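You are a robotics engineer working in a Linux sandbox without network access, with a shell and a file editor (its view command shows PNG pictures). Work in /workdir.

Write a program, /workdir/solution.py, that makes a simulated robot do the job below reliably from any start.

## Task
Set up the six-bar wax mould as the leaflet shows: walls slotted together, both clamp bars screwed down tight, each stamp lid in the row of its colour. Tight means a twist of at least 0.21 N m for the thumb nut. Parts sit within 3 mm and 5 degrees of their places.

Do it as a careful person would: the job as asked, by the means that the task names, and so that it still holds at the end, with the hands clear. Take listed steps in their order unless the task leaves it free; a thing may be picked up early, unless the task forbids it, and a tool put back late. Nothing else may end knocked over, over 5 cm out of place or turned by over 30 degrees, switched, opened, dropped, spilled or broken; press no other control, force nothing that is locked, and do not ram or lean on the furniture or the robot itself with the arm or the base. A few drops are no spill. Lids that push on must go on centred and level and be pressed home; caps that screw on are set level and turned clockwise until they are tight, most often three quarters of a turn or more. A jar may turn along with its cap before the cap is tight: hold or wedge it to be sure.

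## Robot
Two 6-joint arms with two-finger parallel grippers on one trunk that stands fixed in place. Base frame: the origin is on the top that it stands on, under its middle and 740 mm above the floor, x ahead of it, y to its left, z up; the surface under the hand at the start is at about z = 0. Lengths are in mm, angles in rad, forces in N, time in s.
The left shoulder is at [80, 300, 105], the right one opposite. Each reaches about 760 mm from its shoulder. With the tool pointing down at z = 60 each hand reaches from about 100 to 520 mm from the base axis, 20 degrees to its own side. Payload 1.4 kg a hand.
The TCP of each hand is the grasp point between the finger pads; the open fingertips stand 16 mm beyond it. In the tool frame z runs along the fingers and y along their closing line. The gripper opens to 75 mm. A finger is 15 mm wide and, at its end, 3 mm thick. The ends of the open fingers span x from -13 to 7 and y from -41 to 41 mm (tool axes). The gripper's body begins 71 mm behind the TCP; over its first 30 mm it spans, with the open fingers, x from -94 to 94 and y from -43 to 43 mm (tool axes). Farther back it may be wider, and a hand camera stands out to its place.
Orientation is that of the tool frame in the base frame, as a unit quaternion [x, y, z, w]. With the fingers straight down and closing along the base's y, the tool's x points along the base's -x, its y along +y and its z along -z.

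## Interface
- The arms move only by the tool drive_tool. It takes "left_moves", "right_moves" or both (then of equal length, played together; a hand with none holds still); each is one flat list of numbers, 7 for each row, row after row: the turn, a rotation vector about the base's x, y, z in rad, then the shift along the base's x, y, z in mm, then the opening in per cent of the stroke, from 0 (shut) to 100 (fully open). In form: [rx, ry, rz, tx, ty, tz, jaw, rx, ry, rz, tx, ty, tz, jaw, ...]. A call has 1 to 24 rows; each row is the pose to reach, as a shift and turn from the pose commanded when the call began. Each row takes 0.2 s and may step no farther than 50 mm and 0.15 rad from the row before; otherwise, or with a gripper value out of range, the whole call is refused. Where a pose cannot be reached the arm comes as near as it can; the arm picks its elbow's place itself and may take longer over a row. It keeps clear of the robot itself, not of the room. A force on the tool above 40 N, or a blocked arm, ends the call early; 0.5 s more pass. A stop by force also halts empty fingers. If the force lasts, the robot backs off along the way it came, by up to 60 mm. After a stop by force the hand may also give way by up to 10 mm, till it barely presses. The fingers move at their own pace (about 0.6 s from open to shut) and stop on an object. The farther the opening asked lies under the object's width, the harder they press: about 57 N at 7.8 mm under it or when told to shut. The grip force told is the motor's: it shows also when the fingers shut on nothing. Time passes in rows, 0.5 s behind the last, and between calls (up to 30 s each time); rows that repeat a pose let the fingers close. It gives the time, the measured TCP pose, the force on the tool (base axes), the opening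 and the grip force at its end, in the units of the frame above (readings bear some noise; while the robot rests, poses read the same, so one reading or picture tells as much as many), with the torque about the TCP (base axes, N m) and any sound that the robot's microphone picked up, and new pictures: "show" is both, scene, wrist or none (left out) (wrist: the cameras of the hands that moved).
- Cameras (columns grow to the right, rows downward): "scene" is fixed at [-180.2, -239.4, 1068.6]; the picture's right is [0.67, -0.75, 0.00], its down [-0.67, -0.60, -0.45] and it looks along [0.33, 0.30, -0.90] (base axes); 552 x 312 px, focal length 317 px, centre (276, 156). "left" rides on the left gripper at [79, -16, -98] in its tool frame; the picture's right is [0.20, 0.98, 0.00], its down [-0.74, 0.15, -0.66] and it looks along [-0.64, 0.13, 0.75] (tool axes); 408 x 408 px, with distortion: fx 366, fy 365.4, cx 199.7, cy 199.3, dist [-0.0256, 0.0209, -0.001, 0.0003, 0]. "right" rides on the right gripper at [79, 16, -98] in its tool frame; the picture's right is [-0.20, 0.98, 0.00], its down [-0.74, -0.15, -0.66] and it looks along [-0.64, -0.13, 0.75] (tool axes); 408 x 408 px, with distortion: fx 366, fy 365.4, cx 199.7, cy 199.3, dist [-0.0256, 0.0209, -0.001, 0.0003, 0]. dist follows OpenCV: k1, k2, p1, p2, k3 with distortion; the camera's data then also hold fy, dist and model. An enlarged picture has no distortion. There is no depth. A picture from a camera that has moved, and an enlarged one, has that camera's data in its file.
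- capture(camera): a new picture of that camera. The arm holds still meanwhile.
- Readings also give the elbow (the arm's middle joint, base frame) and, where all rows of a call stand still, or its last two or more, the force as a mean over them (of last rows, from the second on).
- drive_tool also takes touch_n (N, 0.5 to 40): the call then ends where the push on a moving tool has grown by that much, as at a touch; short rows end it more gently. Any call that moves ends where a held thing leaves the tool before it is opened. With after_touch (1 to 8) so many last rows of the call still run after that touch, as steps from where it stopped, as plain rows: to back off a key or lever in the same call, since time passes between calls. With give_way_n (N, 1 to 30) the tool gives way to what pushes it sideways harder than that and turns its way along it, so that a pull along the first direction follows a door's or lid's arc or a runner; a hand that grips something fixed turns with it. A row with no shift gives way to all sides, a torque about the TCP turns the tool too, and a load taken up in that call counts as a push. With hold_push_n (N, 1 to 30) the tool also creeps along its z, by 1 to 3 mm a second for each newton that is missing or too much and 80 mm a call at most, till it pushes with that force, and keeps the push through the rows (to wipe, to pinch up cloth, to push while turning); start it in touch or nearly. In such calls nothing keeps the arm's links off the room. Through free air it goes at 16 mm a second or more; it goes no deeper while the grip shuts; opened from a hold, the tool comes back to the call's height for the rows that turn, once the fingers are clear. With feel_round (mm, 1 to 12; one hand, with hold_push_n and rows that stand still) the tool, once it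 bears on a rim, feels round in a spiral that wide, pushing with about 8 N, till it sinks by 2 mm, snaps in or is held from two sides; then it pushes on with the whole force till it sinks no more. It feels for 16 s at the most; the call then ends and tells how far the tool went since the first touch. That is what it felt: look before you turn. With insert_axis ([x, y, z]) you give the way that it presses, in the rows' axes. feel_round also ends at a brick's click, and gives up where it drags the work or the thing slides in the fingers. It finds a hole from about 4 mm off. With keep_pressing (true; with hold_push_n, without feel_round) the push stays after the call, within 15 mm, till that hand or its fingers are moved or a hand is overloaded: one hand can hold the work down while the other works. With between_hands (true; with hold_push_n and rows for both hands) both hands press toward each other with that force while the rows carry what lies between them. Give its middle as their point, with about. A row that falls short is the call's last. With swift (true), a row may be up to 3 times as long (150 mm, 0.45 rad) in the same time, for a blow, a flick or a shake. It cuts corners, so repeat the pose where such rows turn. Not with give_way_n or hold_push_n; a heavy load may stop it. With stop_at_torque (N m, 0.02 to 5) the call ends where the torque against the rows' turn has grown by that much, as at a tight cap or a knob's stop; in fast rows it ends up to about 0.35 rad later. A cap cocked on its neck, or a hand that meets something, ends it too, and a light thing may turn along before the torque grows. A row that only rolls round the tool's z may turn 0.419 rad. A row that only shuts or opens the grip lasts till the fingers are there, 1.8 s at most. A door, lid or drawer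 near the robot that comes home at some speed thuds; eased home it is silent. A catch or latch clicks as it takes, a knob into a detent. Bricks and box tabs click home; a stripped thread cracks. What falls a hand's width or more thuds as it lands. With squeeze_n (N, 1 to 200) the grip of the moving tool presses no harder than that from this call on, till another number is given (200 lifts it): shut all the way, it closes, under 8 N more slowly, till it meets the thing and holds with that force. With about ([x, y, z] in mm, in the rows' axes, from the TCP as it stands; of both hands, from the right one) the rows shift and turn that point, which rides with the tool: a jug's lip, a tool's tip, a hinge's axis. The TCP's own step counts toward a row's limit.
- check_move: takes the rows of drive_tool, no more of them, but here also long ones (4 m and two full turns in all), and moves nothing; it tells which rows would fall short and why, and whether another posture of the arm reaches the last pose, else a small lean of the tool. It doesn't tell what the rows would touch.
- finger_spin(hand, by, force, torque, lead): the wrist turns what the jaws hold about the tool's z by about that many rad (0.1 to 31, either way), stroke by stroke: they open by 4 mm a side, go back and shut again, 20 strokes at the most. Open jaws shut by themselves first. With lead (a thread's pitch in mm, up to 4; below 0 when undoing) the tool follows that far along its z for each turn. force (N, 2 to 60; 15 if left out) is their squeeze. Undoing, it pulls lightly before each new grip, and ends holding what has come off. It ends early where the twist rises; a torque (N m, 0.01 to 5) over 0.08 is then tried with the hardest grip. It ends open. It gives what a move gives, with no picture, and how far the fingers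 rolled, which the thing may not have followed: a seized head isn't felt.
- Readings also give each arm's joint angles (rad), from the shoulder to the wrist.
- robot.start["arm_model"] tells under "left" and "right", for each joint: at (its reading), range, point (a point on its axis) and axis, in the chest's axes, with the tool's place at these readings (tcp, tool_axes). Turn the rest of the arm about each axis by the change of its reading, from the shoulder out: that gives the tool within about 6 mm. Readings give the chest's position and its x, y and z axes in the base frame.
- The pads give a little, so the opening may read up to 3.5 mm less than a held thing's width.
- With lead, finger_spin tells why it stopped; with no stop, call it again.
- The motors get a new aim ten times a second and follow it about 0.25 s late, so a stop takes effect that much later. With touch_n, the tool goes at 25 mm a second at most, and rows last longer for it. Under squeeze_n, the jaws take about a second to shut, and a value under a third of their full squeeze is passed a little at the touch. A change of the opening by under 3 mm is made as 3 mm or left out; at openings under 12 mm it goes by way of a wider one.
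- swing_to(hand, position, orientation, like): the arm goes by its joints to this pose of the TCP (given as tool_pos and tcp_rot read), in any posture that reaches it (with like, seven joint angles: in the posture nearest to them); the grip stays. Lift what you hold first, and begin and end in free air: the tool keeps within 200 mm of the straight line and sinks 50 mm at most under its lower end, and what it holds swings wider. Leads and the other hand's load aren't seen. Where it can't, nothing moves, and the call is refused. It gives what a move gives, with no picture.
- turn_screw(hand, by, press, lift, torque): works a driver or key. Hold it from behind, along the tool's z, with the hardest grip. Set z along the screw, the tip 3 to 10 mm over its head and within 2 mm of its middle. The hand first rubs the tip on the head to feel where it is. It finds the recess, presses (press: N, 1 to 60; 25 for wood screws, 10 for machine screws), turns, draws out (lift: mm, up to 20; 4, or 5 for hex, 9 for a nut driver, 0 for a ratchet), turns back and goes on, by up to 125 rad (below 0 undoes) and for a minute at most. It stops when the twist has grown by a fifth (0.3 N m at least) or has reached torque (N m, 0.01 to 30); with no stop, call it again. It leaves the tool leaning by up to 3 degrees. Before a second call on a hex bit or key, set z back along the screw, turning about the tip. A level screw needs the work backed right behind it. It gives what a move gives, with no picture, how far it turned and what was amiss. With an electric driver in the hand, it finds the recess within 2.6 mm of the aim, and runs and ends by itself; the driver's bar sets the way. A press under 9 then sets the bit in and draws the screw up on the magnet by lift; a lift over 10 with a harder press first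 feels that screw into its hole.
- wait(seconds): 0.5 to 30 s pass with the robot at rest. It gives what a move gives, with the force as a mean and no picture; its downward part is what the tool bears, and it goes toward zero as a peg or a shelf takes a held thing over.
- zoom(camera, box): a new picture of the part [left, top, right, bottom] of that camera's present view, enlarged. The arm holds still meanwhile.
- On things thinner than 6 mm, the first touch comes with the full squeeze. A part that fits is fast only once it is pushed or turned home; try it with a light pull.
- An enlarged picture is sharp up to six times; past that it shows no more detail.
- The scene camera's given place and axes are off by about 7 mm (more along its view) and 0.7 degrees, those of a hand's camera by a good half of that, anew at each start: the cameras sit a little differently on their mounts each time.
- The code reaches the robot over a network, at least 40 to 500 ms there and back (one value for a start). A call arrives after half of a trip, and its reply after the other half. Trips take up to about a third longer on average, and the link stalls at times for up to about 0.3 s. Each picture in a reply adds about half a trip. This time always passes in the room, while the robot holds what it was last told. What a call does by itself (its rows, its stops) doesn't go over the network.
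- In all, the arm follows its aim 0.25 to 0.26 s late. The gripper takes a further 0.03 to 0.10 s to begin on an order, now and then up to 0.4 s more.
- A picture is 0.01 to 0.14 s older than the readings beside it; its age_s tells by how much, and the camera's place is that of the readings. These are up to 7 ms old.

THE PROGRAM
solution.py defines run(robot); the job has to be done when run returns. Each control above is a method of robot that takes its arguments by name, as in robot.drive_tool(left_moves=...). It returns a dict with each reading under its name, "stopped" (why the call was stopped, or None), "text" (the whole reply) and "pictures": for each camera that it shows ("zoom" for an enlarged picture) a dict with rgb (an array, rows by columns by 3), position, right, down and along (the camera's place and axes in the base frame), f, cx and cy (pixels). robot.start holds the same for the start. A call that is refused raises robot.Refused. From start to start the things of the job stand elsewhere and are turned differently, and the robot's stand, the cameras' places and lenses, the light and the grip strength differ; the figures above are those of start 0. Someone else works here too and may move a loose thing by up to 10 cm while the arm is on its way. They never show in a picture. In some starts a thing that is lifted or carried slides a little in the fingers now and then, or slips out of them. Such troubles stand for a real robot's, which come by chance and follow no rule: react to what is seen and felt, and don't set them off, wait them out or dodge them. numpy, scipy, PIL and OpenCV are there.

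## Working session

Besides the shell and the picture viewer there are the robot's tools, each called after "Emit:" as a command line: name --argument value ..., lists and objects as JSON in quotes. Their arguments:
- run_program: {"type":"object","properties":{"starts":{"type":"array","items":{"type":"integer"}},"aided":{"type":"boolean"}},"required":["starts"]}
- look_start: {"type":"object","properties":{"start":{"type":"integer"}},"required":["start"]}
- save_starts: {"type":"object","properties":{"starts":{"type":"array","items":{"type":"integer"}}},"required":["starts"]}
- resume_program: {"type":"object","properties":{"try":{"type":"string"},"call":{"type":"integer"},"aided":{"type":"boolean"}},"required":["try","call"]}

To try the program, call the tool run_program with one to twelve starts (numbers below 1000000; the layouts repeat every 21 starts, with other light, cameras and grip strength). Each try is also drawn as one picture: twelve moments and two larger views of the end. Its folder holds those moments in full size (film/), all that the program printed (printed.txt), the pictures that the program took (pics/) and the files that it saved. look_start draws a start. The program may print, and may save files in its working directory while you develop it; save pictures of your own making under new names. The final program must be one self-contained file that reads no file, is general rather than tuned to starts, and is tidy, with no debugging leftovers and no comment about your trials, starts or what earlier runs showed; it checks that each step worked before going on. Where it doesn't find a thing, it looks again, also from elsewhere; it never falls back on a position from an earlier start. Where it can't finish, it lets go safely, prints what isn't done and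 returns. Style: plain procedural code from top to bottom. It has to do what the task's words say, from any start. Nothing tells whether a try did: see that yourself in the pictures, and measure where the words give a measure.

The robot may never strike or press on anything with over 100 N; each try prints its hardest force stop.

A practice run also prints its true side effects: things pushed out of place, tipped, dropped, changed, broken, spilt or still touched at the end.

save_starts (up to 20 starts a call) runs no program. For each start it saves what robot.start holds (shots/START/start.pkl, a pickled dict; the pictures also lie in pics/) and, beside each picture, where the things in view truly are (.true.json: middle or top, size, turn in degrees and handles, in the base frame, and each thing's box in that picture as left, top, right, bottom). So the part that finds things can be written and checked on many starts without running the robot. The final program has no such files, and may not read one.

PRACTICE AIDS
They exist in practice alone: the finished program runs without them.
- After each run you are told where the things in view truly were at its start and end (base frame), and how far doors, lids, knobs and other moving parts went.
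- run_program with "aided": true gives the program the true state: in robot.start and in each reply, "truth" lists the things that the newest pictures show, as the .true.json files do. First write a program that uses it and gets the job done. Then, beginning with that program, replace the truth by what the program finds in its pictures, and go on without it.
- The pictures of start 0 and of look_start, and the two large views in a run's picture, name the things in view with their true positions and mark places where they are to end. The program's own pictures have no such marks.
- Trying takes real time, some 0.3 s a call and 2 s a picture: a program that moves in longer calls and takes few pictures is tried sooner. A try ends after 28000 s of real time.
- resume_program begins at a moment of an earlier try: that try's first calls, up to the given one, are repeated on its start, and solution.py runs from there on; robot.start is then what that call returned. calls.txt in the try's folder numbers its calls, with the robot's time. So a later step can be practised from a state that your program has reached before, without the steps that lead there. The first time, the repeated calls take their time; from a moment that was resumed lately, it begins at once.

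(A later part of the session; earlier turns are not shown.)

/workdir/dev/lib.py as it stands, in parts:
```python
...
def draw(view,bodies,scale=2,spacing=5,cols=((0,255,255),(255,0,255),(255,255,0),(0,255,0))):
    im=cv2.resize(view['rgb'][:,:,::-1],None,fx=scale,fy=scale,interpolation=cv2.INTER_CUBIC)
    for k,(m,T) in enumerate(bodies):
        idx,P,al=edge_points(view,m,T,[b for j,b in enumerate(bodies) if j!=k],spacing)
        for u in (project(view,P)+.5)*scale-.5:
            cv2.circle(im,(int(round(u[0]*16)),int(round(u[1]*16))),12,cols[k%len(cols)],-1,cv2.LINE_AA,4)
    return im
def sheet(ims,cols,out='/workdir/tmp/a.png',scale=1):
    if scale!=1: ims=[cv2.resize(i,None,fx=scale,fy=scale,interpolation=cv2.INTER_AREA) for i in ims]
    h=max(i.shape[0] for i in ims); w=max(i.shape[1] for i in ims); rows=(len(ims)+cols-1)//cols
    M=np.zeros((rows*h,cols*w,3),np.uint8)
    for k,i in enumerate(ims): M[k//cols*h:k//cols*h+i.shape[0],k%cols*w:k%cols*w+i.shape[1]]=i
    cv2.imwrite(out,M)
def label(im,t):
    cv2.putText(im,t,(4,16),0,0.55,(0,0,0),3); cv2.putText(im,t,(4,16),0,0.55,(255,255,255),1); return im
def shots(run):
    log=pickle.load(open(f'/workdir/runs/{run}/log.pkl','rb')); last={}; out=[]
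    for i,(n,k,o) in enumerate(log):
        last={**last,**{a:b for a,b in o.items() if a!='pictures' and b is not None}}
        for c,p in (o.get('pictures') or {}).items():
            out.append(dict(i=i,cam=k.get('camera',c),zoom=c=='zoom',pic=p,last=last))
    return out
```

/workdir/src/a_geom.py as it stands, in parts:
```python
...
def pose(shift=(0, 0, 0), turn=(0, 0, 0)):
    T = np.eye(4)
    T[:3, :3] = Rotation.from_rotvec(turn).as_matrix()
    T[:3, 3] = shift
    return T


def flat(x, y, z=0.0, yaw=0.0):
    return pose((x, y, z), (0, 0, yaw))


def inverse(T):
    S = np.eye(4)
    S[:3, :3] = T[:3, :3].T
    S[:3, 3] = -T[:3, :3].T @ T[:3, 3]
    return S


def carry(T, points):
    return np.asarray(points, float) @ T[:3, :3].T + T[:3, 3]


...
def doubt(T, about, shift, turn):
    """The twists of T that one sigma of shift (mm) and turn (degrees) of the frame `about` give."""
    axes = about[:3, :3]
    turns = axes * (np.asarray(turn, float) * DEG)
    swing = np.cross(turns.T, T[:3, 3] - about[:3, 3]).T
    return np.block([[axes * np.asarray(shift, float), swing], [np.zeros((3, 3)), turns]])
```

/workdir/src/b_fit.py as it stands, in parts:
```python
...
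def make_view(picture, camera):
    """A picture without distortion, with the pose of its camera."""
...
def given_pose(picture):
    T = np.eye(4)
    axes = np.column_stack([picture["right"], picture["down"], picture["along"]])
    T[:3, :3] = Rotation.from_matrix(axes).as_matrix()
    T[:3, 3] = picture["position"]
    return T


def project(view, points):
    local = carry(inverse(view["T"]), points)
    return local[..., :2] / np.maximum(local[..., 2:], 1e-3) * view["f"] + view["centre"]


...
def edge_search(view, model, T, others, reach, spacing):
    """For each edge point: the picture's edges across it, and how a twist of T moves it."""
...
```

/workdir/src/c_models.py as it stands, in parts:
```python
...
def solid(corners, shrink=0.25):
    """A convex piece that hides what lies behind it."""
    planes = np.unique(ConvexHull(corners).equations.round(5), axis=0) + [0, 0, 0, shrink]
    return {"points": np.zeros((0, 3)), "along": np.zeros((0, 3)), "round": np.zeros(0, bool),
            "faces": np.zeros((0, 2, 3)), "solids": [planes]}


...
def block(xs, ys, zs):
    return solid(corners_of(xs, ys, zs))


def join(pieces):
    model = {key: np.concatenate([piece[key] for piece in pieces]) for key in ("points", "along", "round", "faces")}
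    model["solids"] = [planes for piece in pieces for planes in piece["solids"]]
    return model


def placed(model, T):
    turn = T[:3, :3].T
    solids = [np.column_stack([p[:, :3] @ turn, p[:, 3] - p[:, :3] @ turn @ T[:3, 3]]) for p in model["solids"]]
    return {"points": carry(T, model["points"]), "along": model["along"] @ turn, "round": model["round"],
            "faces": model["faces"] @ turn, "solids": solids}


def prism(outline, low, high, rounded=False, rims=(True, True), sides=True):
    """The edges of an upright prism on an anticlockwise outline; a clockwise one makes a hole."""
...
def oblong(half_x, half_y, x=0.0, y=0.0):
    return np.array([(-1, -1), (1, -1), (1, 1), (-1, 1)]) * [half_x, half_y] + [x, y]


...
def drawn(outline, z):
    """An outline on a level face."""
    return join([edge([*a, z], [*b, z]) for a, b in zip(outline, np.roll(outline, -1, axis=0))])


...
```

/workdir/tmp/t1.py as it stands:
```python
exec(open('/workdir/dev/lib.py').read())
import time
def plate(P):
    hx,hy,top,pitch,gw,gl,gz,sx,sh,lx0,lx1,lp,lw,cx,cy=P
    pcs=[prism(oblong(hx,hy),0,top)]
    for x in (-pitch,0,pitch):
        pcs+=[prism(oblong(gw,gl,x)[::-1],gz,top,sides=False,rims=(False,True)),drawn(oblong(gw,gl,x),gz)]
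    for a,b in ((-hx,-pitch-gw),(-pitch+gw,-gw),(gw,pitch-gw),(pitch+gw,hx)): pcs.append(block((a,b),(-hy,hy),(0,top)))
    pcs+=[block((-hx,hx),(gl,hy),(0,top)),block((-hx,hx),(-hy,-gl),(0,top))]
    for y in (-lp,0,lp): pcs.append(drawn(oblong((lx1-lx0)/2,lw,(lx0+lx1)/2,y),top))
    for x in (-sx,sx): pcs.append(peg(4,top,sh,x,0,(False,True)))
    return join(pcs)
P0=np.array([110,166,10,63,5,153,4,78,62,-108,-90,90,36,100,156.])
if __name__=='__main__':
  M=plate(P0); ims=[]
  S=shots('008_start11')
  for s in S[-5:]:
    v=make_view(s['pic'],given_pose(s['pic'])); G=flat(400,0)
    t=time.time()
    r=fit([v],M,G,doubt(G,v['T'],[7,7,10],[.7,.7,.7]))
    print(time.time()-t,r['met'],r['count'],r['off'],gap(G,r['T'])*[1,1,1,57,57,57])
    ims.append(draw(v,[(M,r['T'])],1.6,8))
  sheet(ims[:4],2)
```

View /workdir/tmp/a.png

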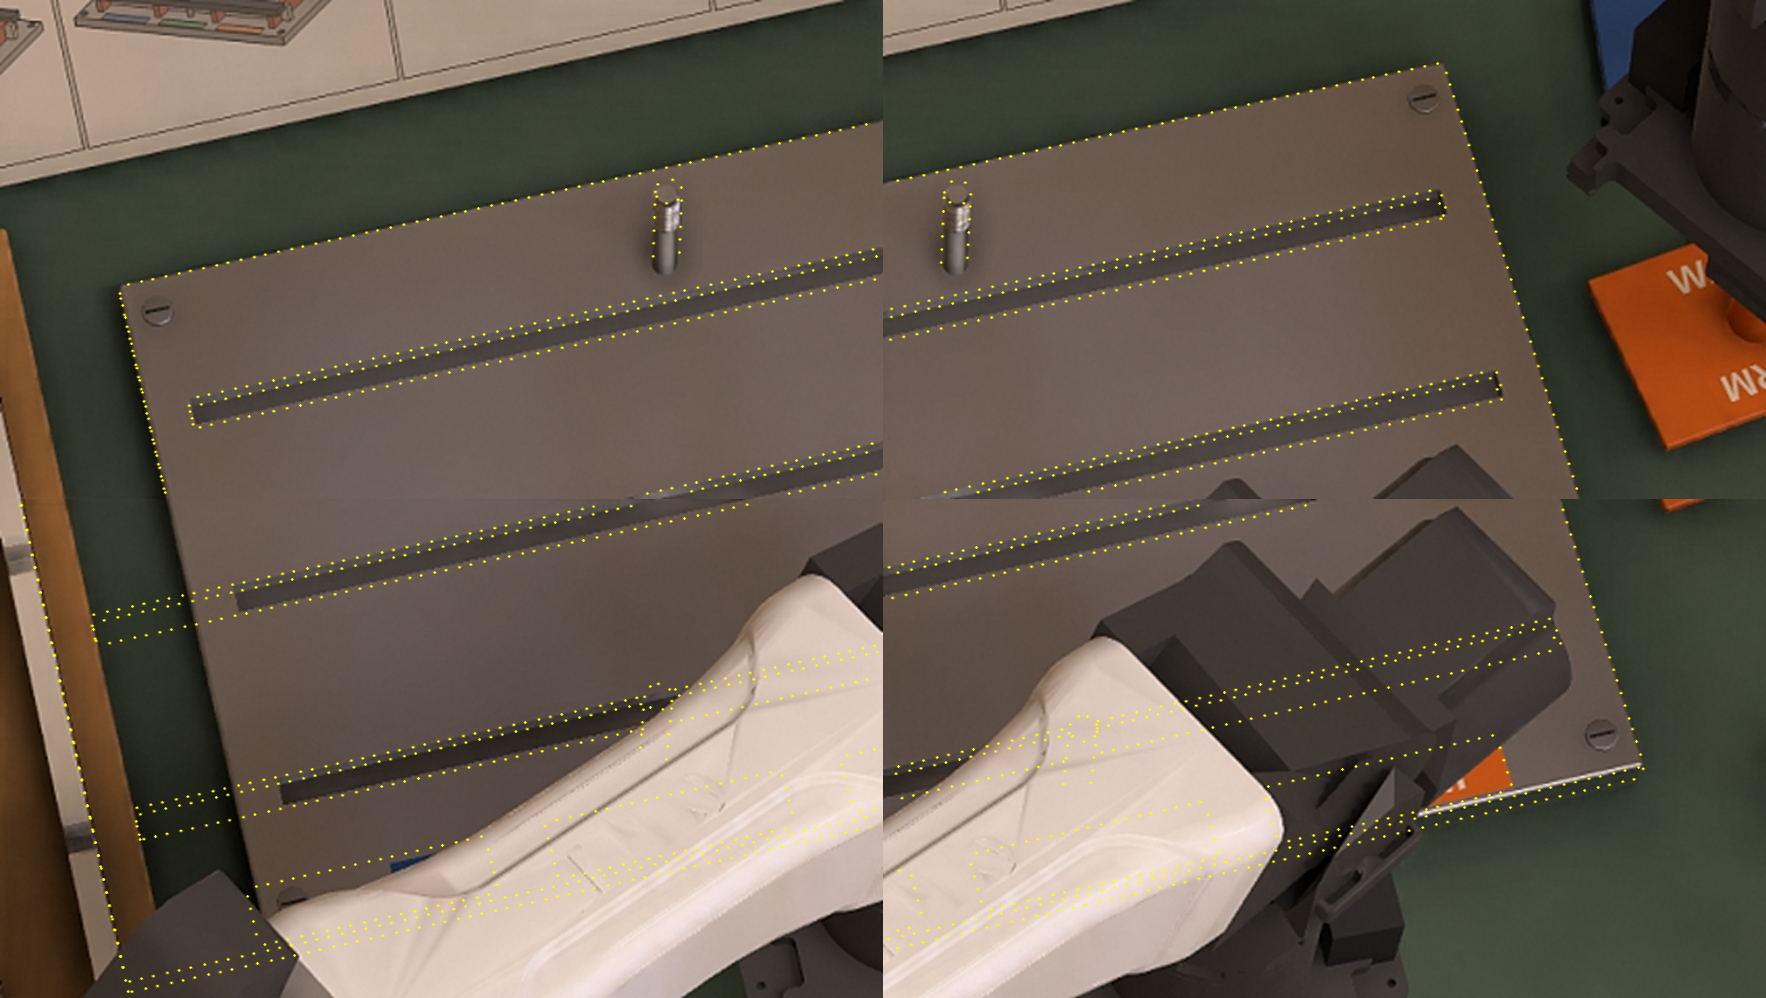

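```bash
cd /workdir; cat >> dev/lib.py <<'E'
def toolT(last,h):
    T=np.eye(4);T[:3,:3]=Rotation.from_quat(last[h+'_tcp_rot']).as_matrix();T[:3,3]=last[h+'_tool_pos'];return T
def rough_fingers(op,m=2):
    pcs=[]
    for s in (1,-1):
        h=op/2
        def ring(z,x0,x1,t): return [(x,s*y,z) for x in (x0-m,x1+m) for y in (h-m,h+t+m)]
        pcs+=[solid(ring(16+m,-5,5,3)+ring(-8,-14,7,7)),solid(ring(-8,-14,7,7)+ring(-55,-70,10,28))]
    pcs.append(block((-94,14),(-48,48),(-110,-58)))
    return join(pcs)
E
cat > tmp/t2.py <<'E'
exec(open('/workdir/tmp/t1.py').read().split("if __name__")[0])
M=plate(P0); ims=[]; res={}
for run in ('009_start11','009_start7'):
  S=[s for s in shots(run) if s['i']>0 and not s['zoom']]; out=[]
  for k,s in enumerate(S):
    v=make_view(s['pic'],given_pose(s['pic'])); G=flat(400,0); T=toolT(s['last'],s['cam'])
    v['blind']=[(rough_fingers(75),T)]
    r=fit([v],M,G,doubt(G,T@pose((-20,0,-100)),[5,5,5],[2,2,2]))
    Tc=G@inverse(r['T'])@v['T']; Tt=Tc@inverse(v['T'])@T
    if k%6==0: print(run,s['cam'],k,'%.2f %d %.1f'%(r['met'],r['count'],r['off']),gap(T,Tt)*[1,1,1,57.3,57.3,57.3],np.sqrt(np.diag(r['cov']))*[1,1,1,57,57,57])
    out.append((s,r,Tc))
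    if k%14==0 and len(ims)<8: ims.append(label(draw(v,[(M,r['T'])],1.1,8),'%d %.2f'%(k,r['met'])))
  print(np.sort([o[1]['met'] for o in out]).round(2)); res[run]=out
pickle.dump(res,open('/workdir/tmp/fits.pkl','wb'))
sheet(ims,4)
E
python3 tmp/t2.py
```

```text
009_start11 left 0 0.84 519 3.3 [  0.84  -1.66 -15.73  -0.14  -0.48  -1.69] [0.3  0.13 0.46 0.18 0.15 0.09]
009_start11 left 6 0.81 644 2.6 [  0.73  -0.81 -11.18   0.49   0.8   -1.85] [0.22 0.12 0.26 0.12 0.08 0.08]
009_start11 left 12 0.88 801 2.9 [  0.59  -1.53 -11.63   1.79   1.04  -1.96] [0.41 0.2  0.33 0.09 0.09 0.1 ]
009_start11 left 18 0.82 781 3.1 [  1.71  -0.82 -12.04   1.57   1.8   -1.52] [0.36 0.21 0.27 0.07 0.08 0.08]
009_start11 left 24 0.77 601 2.3 [-2.66 -5.65 -8.51 -0.06 -0.57 -1.76] [0.21 0.28 0.21 0.06 0.09 0.06]
009_start11 left 30 0.88 691 2.7 [ -4.76  -4.61 -10.39   0.59   0.21  -2.01] [0.07 0.31 0.2  0.09 0.12 0.05]
009_start11 left 36 0.81 605 2.7 [ -5.9   -1.23 -11.31  -0.1    0.27  -2.01] [0.07 0.18 0.19 0.1  0.15 0.04]
009_start11 left 42 0.87 686 2.5 [ -3.73  -1.92 -10.71   0.8    0.14  -1.73] [0.07 0.3  0.17 0.08 0.11 0.04]
009_start11 left 48 0.91 769 2.3 [ 0.02 -1.5  -9.1   1.38  0.92 -2.07] [0.22 0.11 0.19 0.07 0.07 0.07]
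009_start11 left 54 0.90 763 4.0 [  6.11   1.37 -16.92   2.14   0.43  -2.67] [0.54 0.2  0.25 0.06 0.07 0.11]
009_start11 right 60 0.88 548 3.6 [  5.37  -1.45 -12.    -2.82   1.92  -0.72] [0.11 0.17 0.3  0.16 0.14 0.08]
009_start11 right 66 0.92 602 3.9 [ 9.07 -4.73 -9.65 -3.15  2.03 -0.02] [0.16 0.1  0.3  0.15 0.11 0.07]
009_start11 right 72 0.86 429 2.8 [  0.47  -1.82 -12.18  -2.17   1.45  -0.37] [0.07 0.22 0.15 0.07 0.13 0.05]
009_start11 right 78 0.86 845 5.3 [ 14.18 -16.87 -15.42  -4.36   0.97  -0.74] [0.3  0.17 0.37 0.1  0.11 0.08]
009_start11 right 84 0.87 792 4.7 [ 14.12  -9.21 -13.22  -4.1    0.61  -0.69] [0.23 0.22 0.25 0.08 0.09 0.07]
009_start11 right 90 0.82 636 4.4 [ 11.39 -11.13 -11.94  -3.74   1.17  -0.29] [0.26 0.12 0.37 0.15 0.1  0.09]
009_start11 right 96 0.85 593 3.1 [ -4.28   4.17 -10.42  -2.86   1.8   -0.67] [0.05 0.23 0.1  0.07 0.08 0.05]
009_start11 right 102 0.78 626 3.4 [  1.13  -5.5  -13.46  -3.4    0.74  -0.66] [0.05 0.19 0.27 0.13 0.18 0.04]
009_start11 right 108 0.80 449 3.6 [  3.77  -0.18 -13.01  -3.18   2.01  -0.68] [0.12 0.33 0.35 0.1  0.19 0.07]
009_start11 right 114 0.93 494 4.0 [  7.43  -3.19 -14.4   -3.57   1.36  -0.86] [0.17 0.18 0.3  0.14 0.1  0.09]
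[0.68 0.7  0.75 0.76 0.76 0.77 0.77 0.78 0.78 0.79 0.8  0.8  0.8  0.8  0.8  0.81 0.81 0.81 0.81 0.81 0.81 0.81 0.81 0.81 0.82 0.82 0.82 0.82 0.82 0.82 0.82 0.82 0.82
 0.83 0.83 0.83 0.84 0.84 0.84 0.84 0.84 0.84 0.84 0.84 0.84 0.84 0.84 0.85 0.85 0.85 0.85 0.85 0.85 0.85 0.86 0.86 0.86 0.86 0.86 0.86 0.86 0.86 0.87 0.87 0.87 0.87
 0.87 0.87 0.87 0.87 0.88 0.88 0.88 0.88 0.88 0.88 0.88 0.88 0.88 0.88 0.88 0.88 0.88 0.88 0.88 0.89 0.89 0.89 0.89 0.89 0.89 0.9  0.9  0.9  0.9  0.9  0.9  0.9  0.9
 0.9  0.91 0.91 0.91 0.91 0.91 0.91 0.91 0.91 0.91 0.92 0.92 0.92 0.92 0.92 0.93 0.93 0.93 0.93 0.93 0.94]
009_start7 left 0 0.85 531 2.6 [ -4.29  -3.12 -10.59  -0.81  -1.67   0.67] [0.28 0.14 0.42 0.17 0.12 0.09]
009_start7 left 6 0.83 649 2.3 [-4.59 -2.17 -8.82 -0.75 -1.04  0.8 ] [0.22 0.11 0.26 0.11 0.08 0.07]
009_start7 left 12 0.90 787 2.7 [-7.94 -6.05 -9.59 -0.8   0.08  0.34] [0.43 0.21 0.35 0.1  0.09 0.11]
009_start7 left 18 0.86 750 2.9 [ -7.01  -8.38 -10.24  -1.02  -0.02   0.93] [0.41 0.24 0.29 0.08 0.09 0.08]
009_start7 left 24 0.83 580 2.2 [-4.84 -0.74 -6.91 -0.13 -1.31  0.58] [0.25 0.32 0.24 0.07 0.09 0.07]
009_start7 left 30 0.87 657 2.0 [-4.55 -2.43 -6.58 -0.37 -1.12  0.6 ] [0.07 0.35 0.23 0.09 0.13 0.05]
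009_start7 left 36 0.83 631 2.1 [-3.24 -0.35 -6.39 -0.92 -1.63  0.59] [0.07 0.17 0.2  0.09 0.14 0.04]
009_start7 left 42 0.86 672 2.0 [-4.04 -0.86 -6.28 -0.44 -1.13  0.91] [0.07 0.32 0.19 0.08 0.11 0.05]
009_start7 left 48 0.90 804 2.0 [-6.73 -3.19 -5.58 -0.77 -0.15  0.42] [0.25 0.12 0.21 0.06 0.07 0.07]
009_start7 left 54 0.89 689 2.8 [ -7.3   -4.24 -11.44  -0.83   0.15   0.43] [0.57 0.22 0.27 0.07 0.07 0.12]
009_start7 right 60 0.83 552 3.1 [ -0.73  -0.51 -10.95   0.18   2.84  -2.18] [0.11 0.18 0.29 0.16 0.14 0.07]
009_start7 right 66 0.92 642 3.3 [ 1.86 -3.44 -9.77 -0.31  2.84 -2.12] [0.16 0.1  0.3  0.14 0.12 0.07]
009_start7 right 72 0.87 475 2.8 [-3.07  0.83 -8.61 -0.2   3.76 -1.88] [0.06 0.21 0.12 0.06 0.1  0.04]
009_start7 right 78 0.87 866 4.3 [  7.34 -11.43 -14.52  -1.54   1.81  -2.12] [0.33 0.19 0.37 0.1  0.11 0.08]
009_start7 right 84 0.87 783 3.9 [  5.08  -7.55 -13.19  -1.31   2.42  -2.02] [0.23 0.2  0.25 0.08 0.08 0.07]
009_start7 right 90 0.82 661 3.6 [  4.31  -7.3  -11.85  -0.63   2.04  -2.08] [0.27 0.13 0.36 0.15 0.1  0.09]
009_start7 right 96 0.87 585 2.7 [-8.03  0.5  -8.48 -0.93  3.38 -1.82] [0.05 0.24 0.1  0.07 0.08 0.05]
009_start7 right 102 0.82 621 3.7 [ -5.11  -9.35 -14.97  -1.7    2.39  -2.36] [0.05 0.19 0.23 0.12 0.17 0.03]
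009_start7 right 108 0.89 442 2.9 [ -2.44  -0.37 -10.12  -0.34   3.42  -1.67] [0.13 0.36 0.32 0.1  0.17 0.07]
009_start7 right 114 0.95 424 3.4 [ -0.16  -3.17 -12.63  -1.17   3.31  -1.71] [0.2  0.5  0.34 0.2  0.12 0.11]
[0.74 0.79 0.79 0.79 0.8  0.8  0.8  0.8  0.81 0.81 0.81 0.82 0.82 0.82 0.82 0.82 0.83 0.83 0.83 0.83 0.83 0.83 0.83 0.83 0.83 0.84 0.84 0.84 0.84 0.84 0.84 0.84 0.84
 0.84 0.84 0.84 0.84 0.84 0.85 0.85 0.85 0.85 0.85 0.85 0.85 0.85 0.85 0.85 0.86 0.86 0.86 0.86 0.86 0.86 0.86 0.86 0.86 0.86 0.86 0.86 0.86 0.86 0.86 0.86 0.87 0.87
 0.87 0.87 0.87 0.87 0.87 0.87 0.87 0.87 0.87 0.87 0.87 0.87 0.87 0.87 0.87 0.87 0.88 0.88 0.88 0.88 0.88 0.88 0.89 0.89 0.89 0.89 0.89 0.89 0.9  0.9  0.9  0.9  0.9
 0.9  0.9  0.9  0.9  0.91 0.91 0.92 0.92 0.92 0.92 0.92 0.93 0.93 0.93 0.93 0.93 0.95 0.95 0.95 0.96 0.97]
```

View /workdir/tmp/a.png

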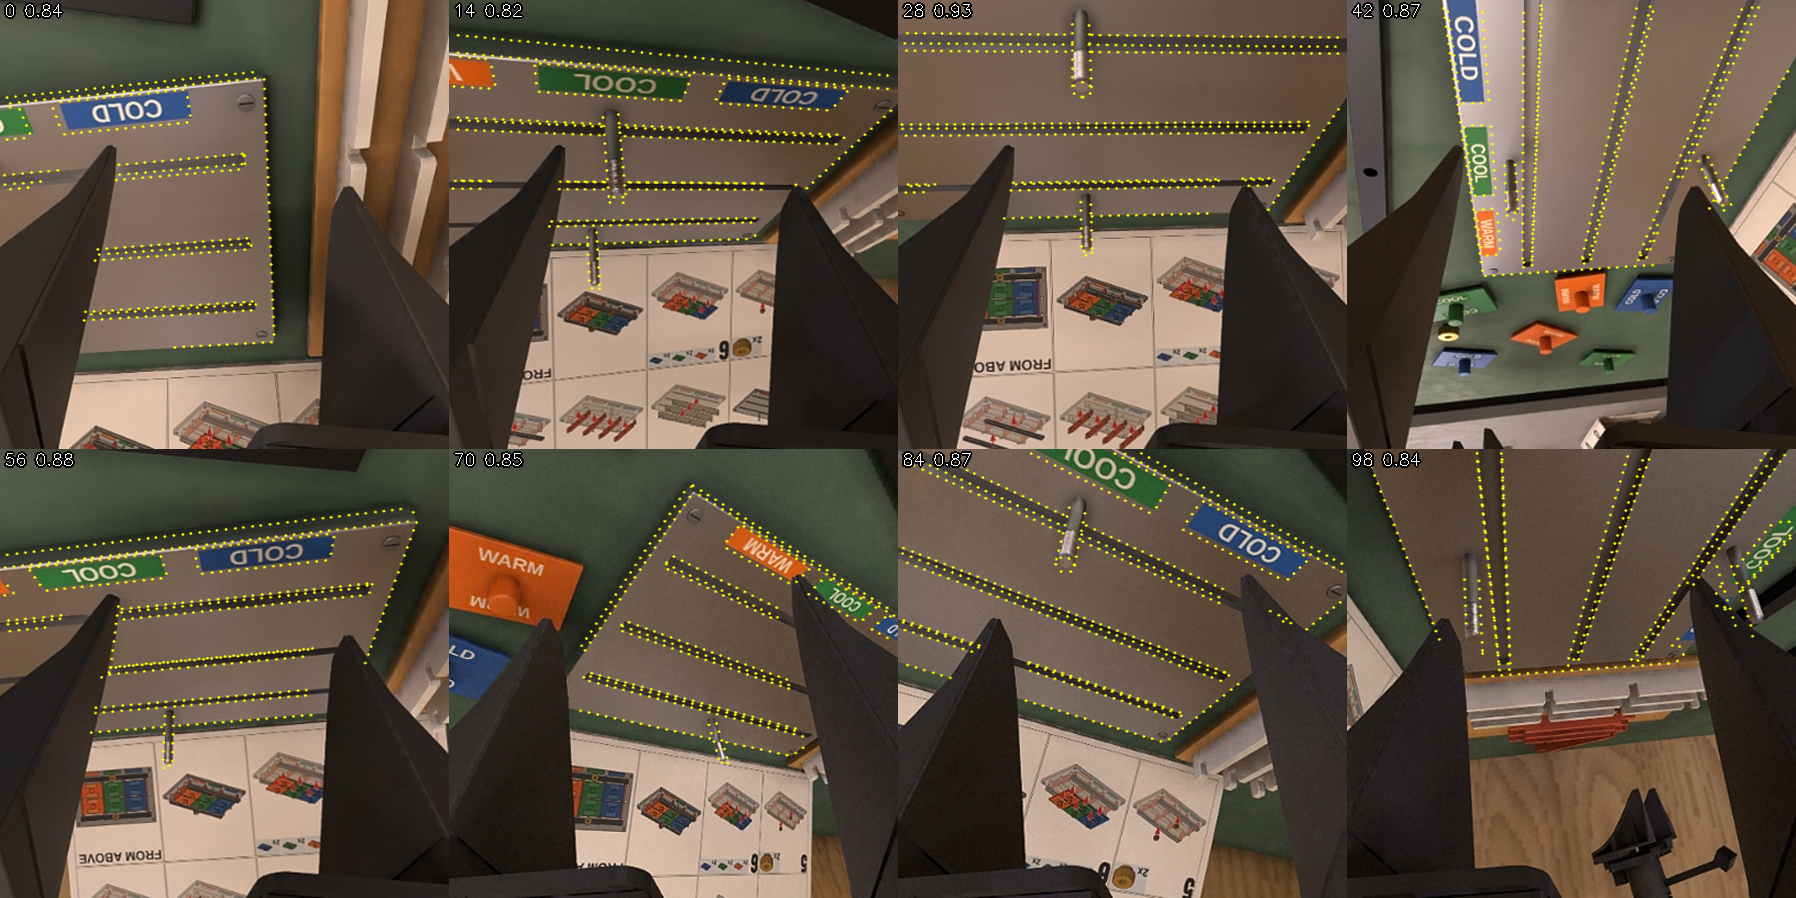

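```bash
cd /workdir; cat >> dev/lib.py <<'E'
def measure(items,build,P0,free,names,iters=4,others=lambda i:[],fixed_sigma=(3,1)):
    """items: list of [view, T]; refine geometry params jointly (Schur complement)."""
    P=np.array(P0,float)
    for it in range(iters):
        M=build(P); dM=[]
        for k in free:
            Q=P.copy(); Q[k]+=1e-4; N=build(Q)
            if len(N['points'])!=len(M['points']): Q[k]-=2e-4; N=build(Q); dM.append((M['points']-N['points'])/1e-4)
            else: dM.append((N['points']-M['points'])/1e-4)
        dM=np.stack(dM,-1); H=np.eye(len(free))*1e-2; g=np.zeros(len(free)); mets=[]
        for i,item in enumerate(items):
            vs,T=item
            r=fit(vs,M,T,doubt(T,T,[fixed_sigma[0]/3]*3,[fixed_sigma[1]/3]*3),others(i)); item[1]=T=r['T']; mets.append(r['met'])
            A=[];b=[];w=[]
            for v in vs:
                mv,pl,st,idx=edge_search(v,M,T,others(i),6,4)
                sh=st*np.exp(-.5*(pl/(2.5 if it<iters-2 else 1.2))**2); sh/=sh.sum(1,keepdims=True)+.08
                A.append(np.hstack([mv,np.einsum('ni,nik->nk',mv[:,:3]@T[:3,:3],dM[idx])])); b.append((sh*pl).sum(1)); w.append(sh.sum(1))
            A=np.vstack(A);b=np.concatenate(b);w=np.concatenate(w)
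            h=(A.T*w)@A; q=A.T@b; S=np.linalg.solve(h[:6,:6]+1e-3*np.eye(6),h[:6,6:])
            H+=h[6:,6:]-h[6:,:6]@S; g+=q[6:]-S.T@q[:6]
        P[free]+=np.linalg.solve(H,g)
        print('%.3f'%np.mean(mets),' '.join('%s=%.2f'%(names[k],P[k]) for k in free))
    return P
E
cat > tmp/t3.py <<'E'
exec(open('/workdir/dev/lib.py').read())
names='hx hy low pitch gw gl gz sx sh lx0 lx1 lp lw cx cy sr scr sch'.split()
def plate(P):
    hx,hy,low,pitch,gw,gl,gz,sx,sh,lx0,lx1,lp,lw,cx,cy,sr,scr,sch=P; top=10
    pcs=[prism(oblong(hx,hy),low,top)]
    for x in (-pitch,0,pitch):
        pcs+=[prism(oblong(gw,gl,x)[::-1],gz,top,sides=False,rims=(False,True)),drawn(oblong(gw,gl,x),gz)]
    for a,b in ((-hx,-pitch-gw),(-pitch+gw,-gw),(gw,pitch-gw),(pitch+gw,hx)): pcs.append(block((a,b),(-hy,hy),(low,top)))
    pcs+=[block((-hx,hx),(gl,hy),(low,top)),block((-hx,hx),(-hy,-gl),(low,top))]
    for y in (-lp,0,lp): pcs.append(drawn(oblong((lx1-lx0)/2,lw,(lx0+lx1)/2,y),top))
    for x in (-sx,sx): pcs.append(peg(sr,top,sh,x,0,(False,True)))
    for x,y in oblong(cx,cy): pcs.append(peg(scr,top,sch,x,y,(False,True)))
    return join(pcs)
P0=np.array([110,166,-1,63,5,153,4,78,60,-108,-90,90,36,100,156.,4,5,11.5])
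res=pickle.load(open('/workdir/tmp/fits.pkl','rb')); items=[]
for run in res:
    for s,r,Tc in res[run][::2]:
        v=make_view(s['pic'],given_pose(s['pic'])); v['blind']=[(rough_fingers(75),toolT(s['last'],s['cam']))]
        items.append([[v],r['T']])
P=measure(items,plate,P0,[k for k in range(18) if k!=11],names,7)
M=plate(P); ims=[]
for run in res:
  S=shots(run)
  for k,s in enumerate(S):
    if s['zoom'] and len(ims)<6:
        r=[o for o in res[run] if o[0]['i']==S[k-1]['i']][0][1]
        v=make_view(s['pic'],given_pose(s['pic'])); v['blind']=[(rough_fingers(75),toolT(s['last'],s['cam']))]
        r2=fit([v],M,r['T'],doubt(r['T'],r['T'],[1]*3,[.3]*3)); print(gap(r['T'],r2['T'])*[1,1,1,57,57,57])
        ims.append(draw(v,[(M,r2['T'])],1.5,12))
sheet(ims,3)
E
python3 tmp/t3.py
```

```text
0.860 hx=109.22 hy=164.63 low=-2.24 pitch=62.81 gw=4.15 gl=151.24 gz=4.86 sx=77.61 sh=58.87 lx0=-107.95 lx1=-92.18 lw=34.87 cx=99.04 cy=154.92 sr=3.38 scr=4.31 sch=11.51
0.914 hx=109.04 hy=164.52 low=-3.21 pitch=62.81 gw=3.98 gl=151.02 gz=5.04 sx=77.54 sh=58.42 lx0=-108.14 lx1=-92.60 lw=34.79 cx=98.76 cy=154.85 sr=3.08 scr=3.98 sch=11.50
0.914 hx=108.90 hy=164.53 low=-4.02 pitch=62.79 gw=3.95 gl=151.03 gz=5.06 sx=77.50 sh=58.09 lx0=-108.25 lx1=-92.70 lw=34.79 cx=98.60 cy=154.86 sr=2.89 scr=3.82 sch=11.45
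0.914 hx=108.84 hy=164.61 low=-4.69 pitch=62.79 gw=3.94 gl=151.11 gz=5.03 sx=77.50 sh=57.89 lx0=-108.37 lx1=-92.74 lw=34.79 cx=98.55 cy=154.95 sr=2.74 scr=3.73 sch=11.39
0.915 hx=108.80 hy=164.64 low=-5.16 pitch=62.78 gw=3.94 gl=151.12 gz=4.99 sx=77.51 sh=57.73 lx0=-108.46 lx1=-92.74 lw=34.78 cx=98.53 cy=154.98 sr=2.61 scr=3.66 sch=11.37
0.915 hx=109.22 hy=164.60 low=-5.07 pitch=62.89 gw=4.24 gl=151.35 gz=4.26 sx=77.63 sh=57.84 lx0=-109.00 lx1=-92.72 lw=34.81 cx=98.88 cy=154.99 sr=2.67 scr=3.74 sch=11.31
0.928 hx=109.55 hy=164.60 low=-5.02 pitch=62.99 gw=4.30 gl=151.37 gz=4.06 sx=77.72 sh=57.97 lx0=-109.47 lx1=-92.71 lw=34.80 cx=99.15 cy=155.04 sr=2.72 scr=3.79 sch=11.27
[-0.79  1.11  1.62 -0.2  -0.29 -0.1 ]
[-1.89 -0.5   1.32 -0.05  0.8   0.02]
[-1.57 -1.    1.64 -0.12  0.3  -0.18]
[ 0.05  2.14  1.75 -0.83  0.05  0.1 ]
[-0.77  1.62  0.53 -0.11  0.06 -0.15]
[-2.42  1.15  1.76 -0.14  0.91 -0.04]
```

View /workdir/tmp/a.png

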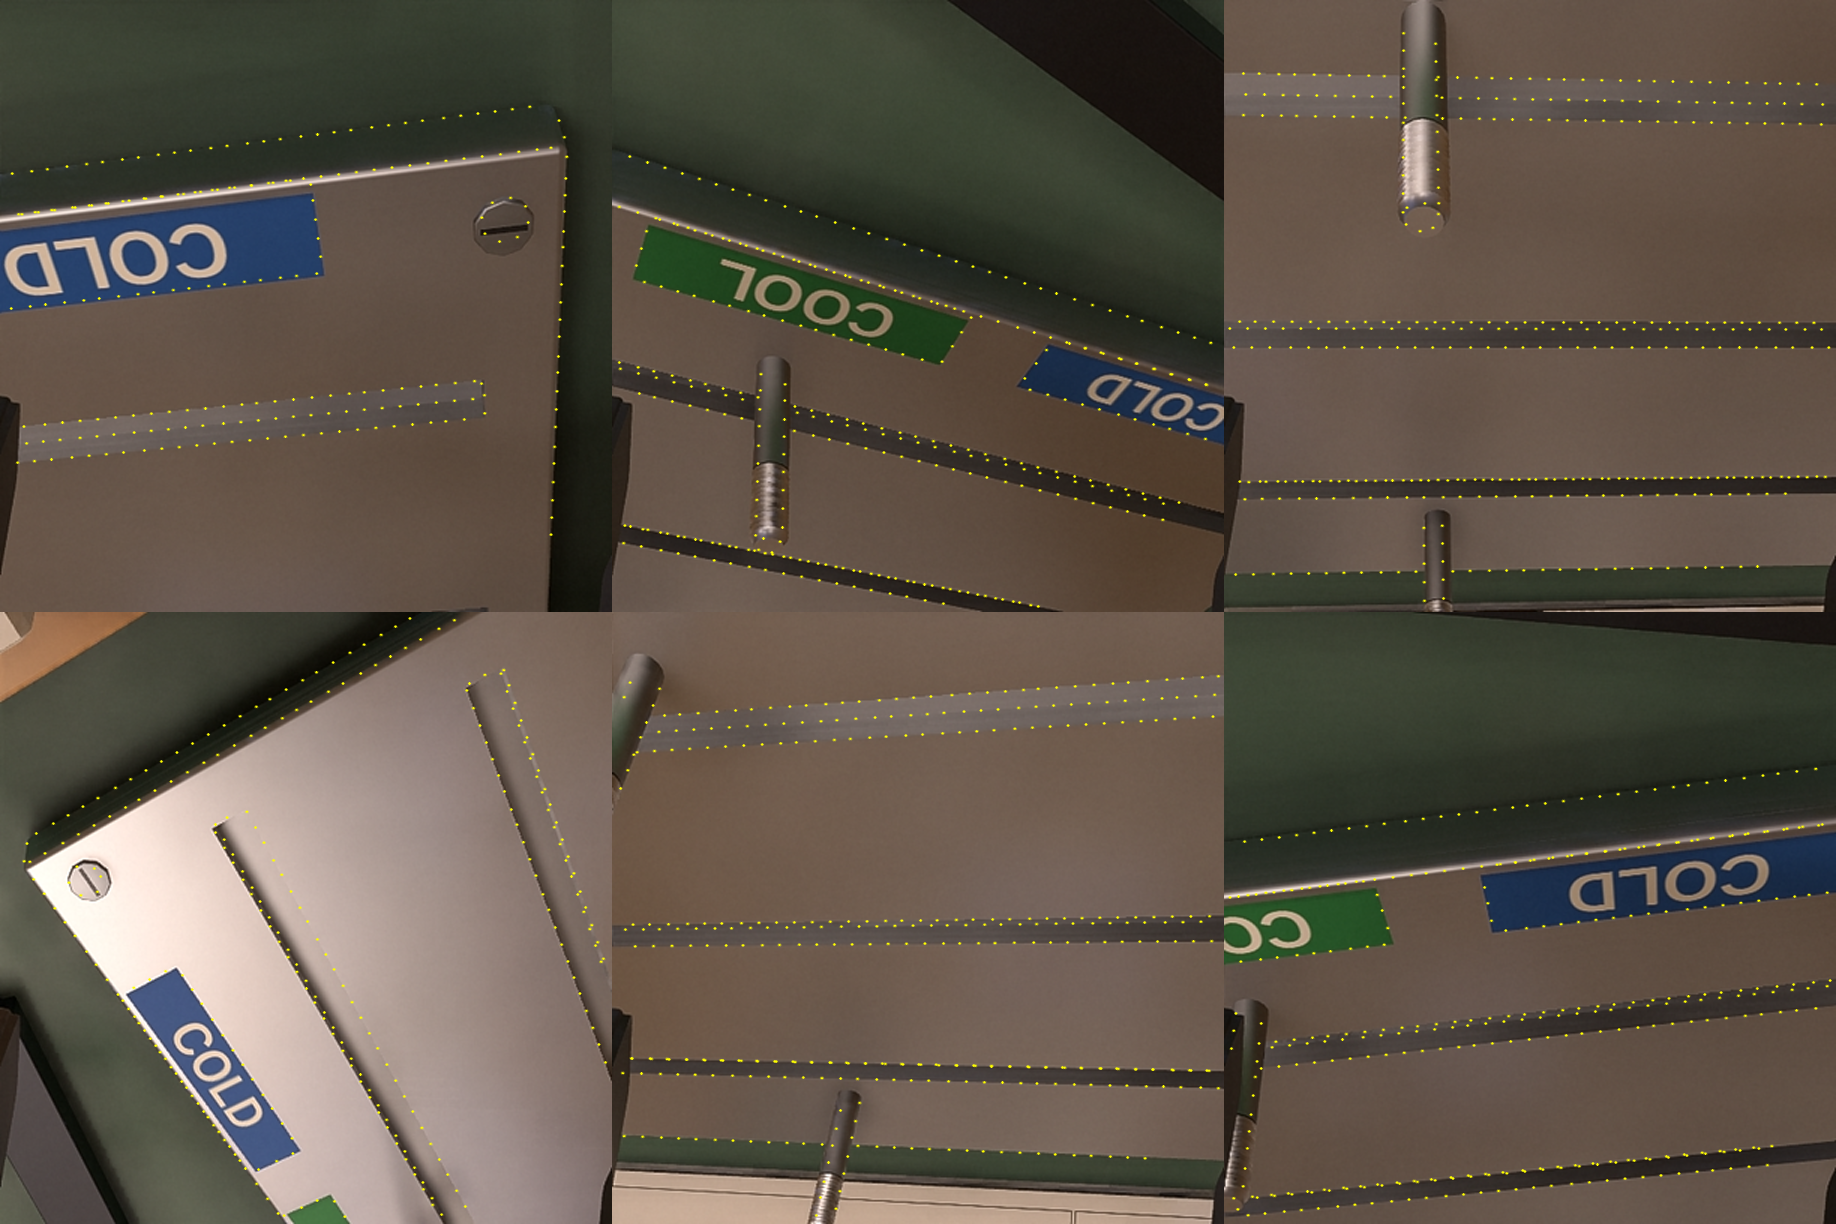

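```bash
cd /workdir; cat > tmp/t4.py <<'E'
exec(open('/workdir/tmp/t3.py').read().split("res=pickle")[0])
P0=np.array([110,165,-6,63,4.4,151.5,4,78,58,-108,-93,90,35,99,155.,4,5,11.3])
res=pickle.load(open('/workdir/tmp/fits.pkl','rb')); items=[]
for run in res:
  S=shots(run)
  for k,s in enumerate(S):
    if s['zoom']:
        s0,r,_=[o for o in res[run] if o[0]['i']==S[k-1]['i']][0]
        vs=[]
        for x in (s,s0):
            v=make_view(x['pic'],given_pose(x['pic'])); v['blind']=[(rough_fingers(75),toolT(s['last'],s['cam']))]; vs.append(v)
        M=plate(P0)
        a=fit(vs[1:],M,r['T'],doubt(r['T'],r['T'],[2]*3,[.6]*3))
        b=fit(vs[:1],M,a['T'],doubt(r['T'],r['T'],[.5]*3,[.1]*3))
        pts=carry(a['T'],M['points']); u=project(vs[1],pts); m=(u[:,0]>110)&(u[:,0]<290)&(u[:,1]>10)&(u[:,1]<195)
        print((project(vs[1],carry(b['T'],M['points']))-u)[m].mean(0),end='')
        items.append([vs[:1],b['T']])
print()
P=measure(items,plate,P0,[0,1,2,4,5,6,7,8,9,10,12,13,14,15,16,17],names,4)
E
python3 tmp/t4.py
cat > tmp/t5.py <<'E'
exec(open('/workdir/dev/lib.py').read())
import json
def rect(run,files,org,ex,ey,xr,yr,sc=8):
    out=None
    for f in files:
        c=json.load(open(f'/workdir/runs/{run}/pics/{f}.json')); c['rgb']=cv2.imread(f'/workdir/runs/{run}/pics/{f}.png')
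        v=make_view(c,given_pose(c))
    return out
def wallm(L,H,notches,nw,nd,ch,cz,step=None,up=True):
    # profile in x-z, thickness 8 along y
    top=[(L,H if up or step is None else step[1])]
    if up:
        pts=[(-L,0),(L,0),(L,H)]
        for c in notches[::-1]: pts+=[(c+nw+ch,H),(c+nw,H-cz),(c+nw,H-nd),(c-nw,H-nd),(c-nw,H-cz),(c-nw-ch,H)]
        pts+=[(-L,H)]
    else:
        pts=[(-L,0)]
        for c in notches: pts+=[(c-nw-ch,0),(c-nw,cz),(c-nw,nd),(c+nw,nd),(c+nw,cz),(c+nw+ch,0)]
        pts+=[(L,0),(L,step[1]),(step[0],step[1]),(step[0],H),(-step[0],H),(-step[0],step[1]),(-L,step[1])]
    return placed(prism(pts,-4,4),pose(turn=(np.pi/2,0,0)))
S=shots('006_start11'); ims=[]
R=[s for s in S if s['cam']=='right' and s['i']>0]
for grp,c,build,P0,names,free in (
  (R[:5],(333,22,124),lambda P:wallm(P[0],P[1],[-3*P[2],-P[2],P[2],3*P[2]],*P[3:7]),[151,34,45,4.6,14,2,2.5],'L H p nw nd ch cz'.split(),[1,3,4,5,6]),
  (R[5:],(328,21,124),lambda P:wallm(P[0],P[1],[-P[2],0,P[2]],*P[3:7],step=P[7:9],up=False),[89,28,63,4.6,14,2,2.5,63,22],'L H p nw nd ch cz sx sz'.split(),[0,1,3,4,5,6,7,8])):
    vs=[make_view(s['pic'],given_pose(s['pic'])) for s in grp]
    for v in vs: v['blind']=[(rough_fingers(75,3),toolT(grp[0]['last'],'right'))]
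    G=flat(*c); r=fit(vs,build(np.array(P0,float)),G,doubt(G,G,[12,12,12],[3,3,3])); print(r['met'],gap(G,r['T']))
    it=[[vs,r['T']]]
    P=measure(it,build,P0,free,names,6)
    ims+=[draw(v,[(build(P),it[0][1])],1.2,10) for v in (vs[2:4] if len(P0)==7 else vs[2:5:2])]
sheet(ims,4)
E
python3 tmp/t5.py
```

```text
[-0.07 -0.09][-0.17  0.57][-0.19  0.11][-0.08 -0.06][-0.13 -0.12][-0.    0.55][-0.25 -0.2 ][-0.05  0.16][ 0.11 -0.18][-0.24  0.2 ][-0.09  0.25][0.99 0.06][0.21 0.26][-0.18  0.73][-0.25 -0.05][0.15 0.15][-0.17 -0.01][-0.12  0.72][-0.24 -0.16][-0.08  0.13][-0.45  0.62][ 0.12 -0.12][-0.3   0.38][-0.34 -0.1 ]
0.906 hx=109.45 hy=164.44 low=-6.21 gw=4.32 gl=151.25 gz=4.00 sx=78.08 sh=58.05 lx0=-107.70 lx1=-92.56 lw=34.87 cx=98.20 cy=154.77 sr=3.72 scr=4.73 sch=11.52
0.912 hx=109.27 hy=164.35 low=-6.43 gw=4.31 gl=151.19 gz=3.94 sx=78.08 sh=58.18 lx0=-107.72 lx1=-92.46 lw=34.84 cx=97.96 cy=154.77 sr=3.60 scr=4.67 sch=11.62
0.910 hx=109.06 hy=164.21 low=-6.45 gw=4.36 gl=151.17 gz=3.98 sx=78.03 sh=58.35 lx0=-107.44 lx1=-92.30 lw=34.87 cx=97.74 cy=154.68 sr=3.63 scr=4.72 sch=11.70
0.913 hx=109.00 hy=164.13 low=-6.41 gw=4.36 gl=151.15 gz=4.02 sx=78.00 sh=58.46 lx0=-107.35 lx1=-92.26 lw=34.87 cx=97.66 cy=154.64 sr=3.65 scr=4.72 sch=11.73
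0.7321899736147758 [ -7.14  21.57 -23.79   0.01  -0.06  -0.05]
0.656 H=33.88 nw=4.52 nd=13.78 ch=1.51 cz=2.47
0.759 H=33.78 nw=4.48 nd=13.59 ch=1.21 cz=2.15
0.766 H=33.72 nw=4.41 nd=13.36 ch=1.06 cz=1.76
0.771 H=33.66 nw=4.35 nd=13.12 ch=0.85 cz=1.42
0.772 H=33.59 nw=4.34 nd=12.99 ch=0.74 cz=1.26
0.770 H=33.47 nw=4.33 nd=12.89 ch=0.69 cz=0.89
0.8430079155672823 [-2.59 -4.7   9.47  0.04 -0.04 -0.04]
0.813 L=88.89 H=27.86 nw=4.58 nd=14.22 ch=1.86 cz=2.51 sx=62.84 sz=21.77
0.844 L=88.78 H=27.79 nw=4.52 nd=14.40 ch=2.04 cz=2.48 sx=62.84 sz=21.74
0.845 L=88.78 H=27.78 nw=4.51 nd=14.45 ch=2.01 cz=2.46 sx=63.08 sz=21.72
0.847 L=88.80 H=27.77 nw=4.54 nd=14.46 ch=1.98 cz=2.45 sx=63.21 sz=21.72
0.841 L=88.71 H=27.80 nw=4.48 nd=14.46 ch=1.99 cz=2.57 sx=63.09 sz=21.75
0.850 L=88.75 H=27.83 nw=4.46 nd=14.46 ch=1.99 cz=2.65 sx=62.73 sz=21.78
```

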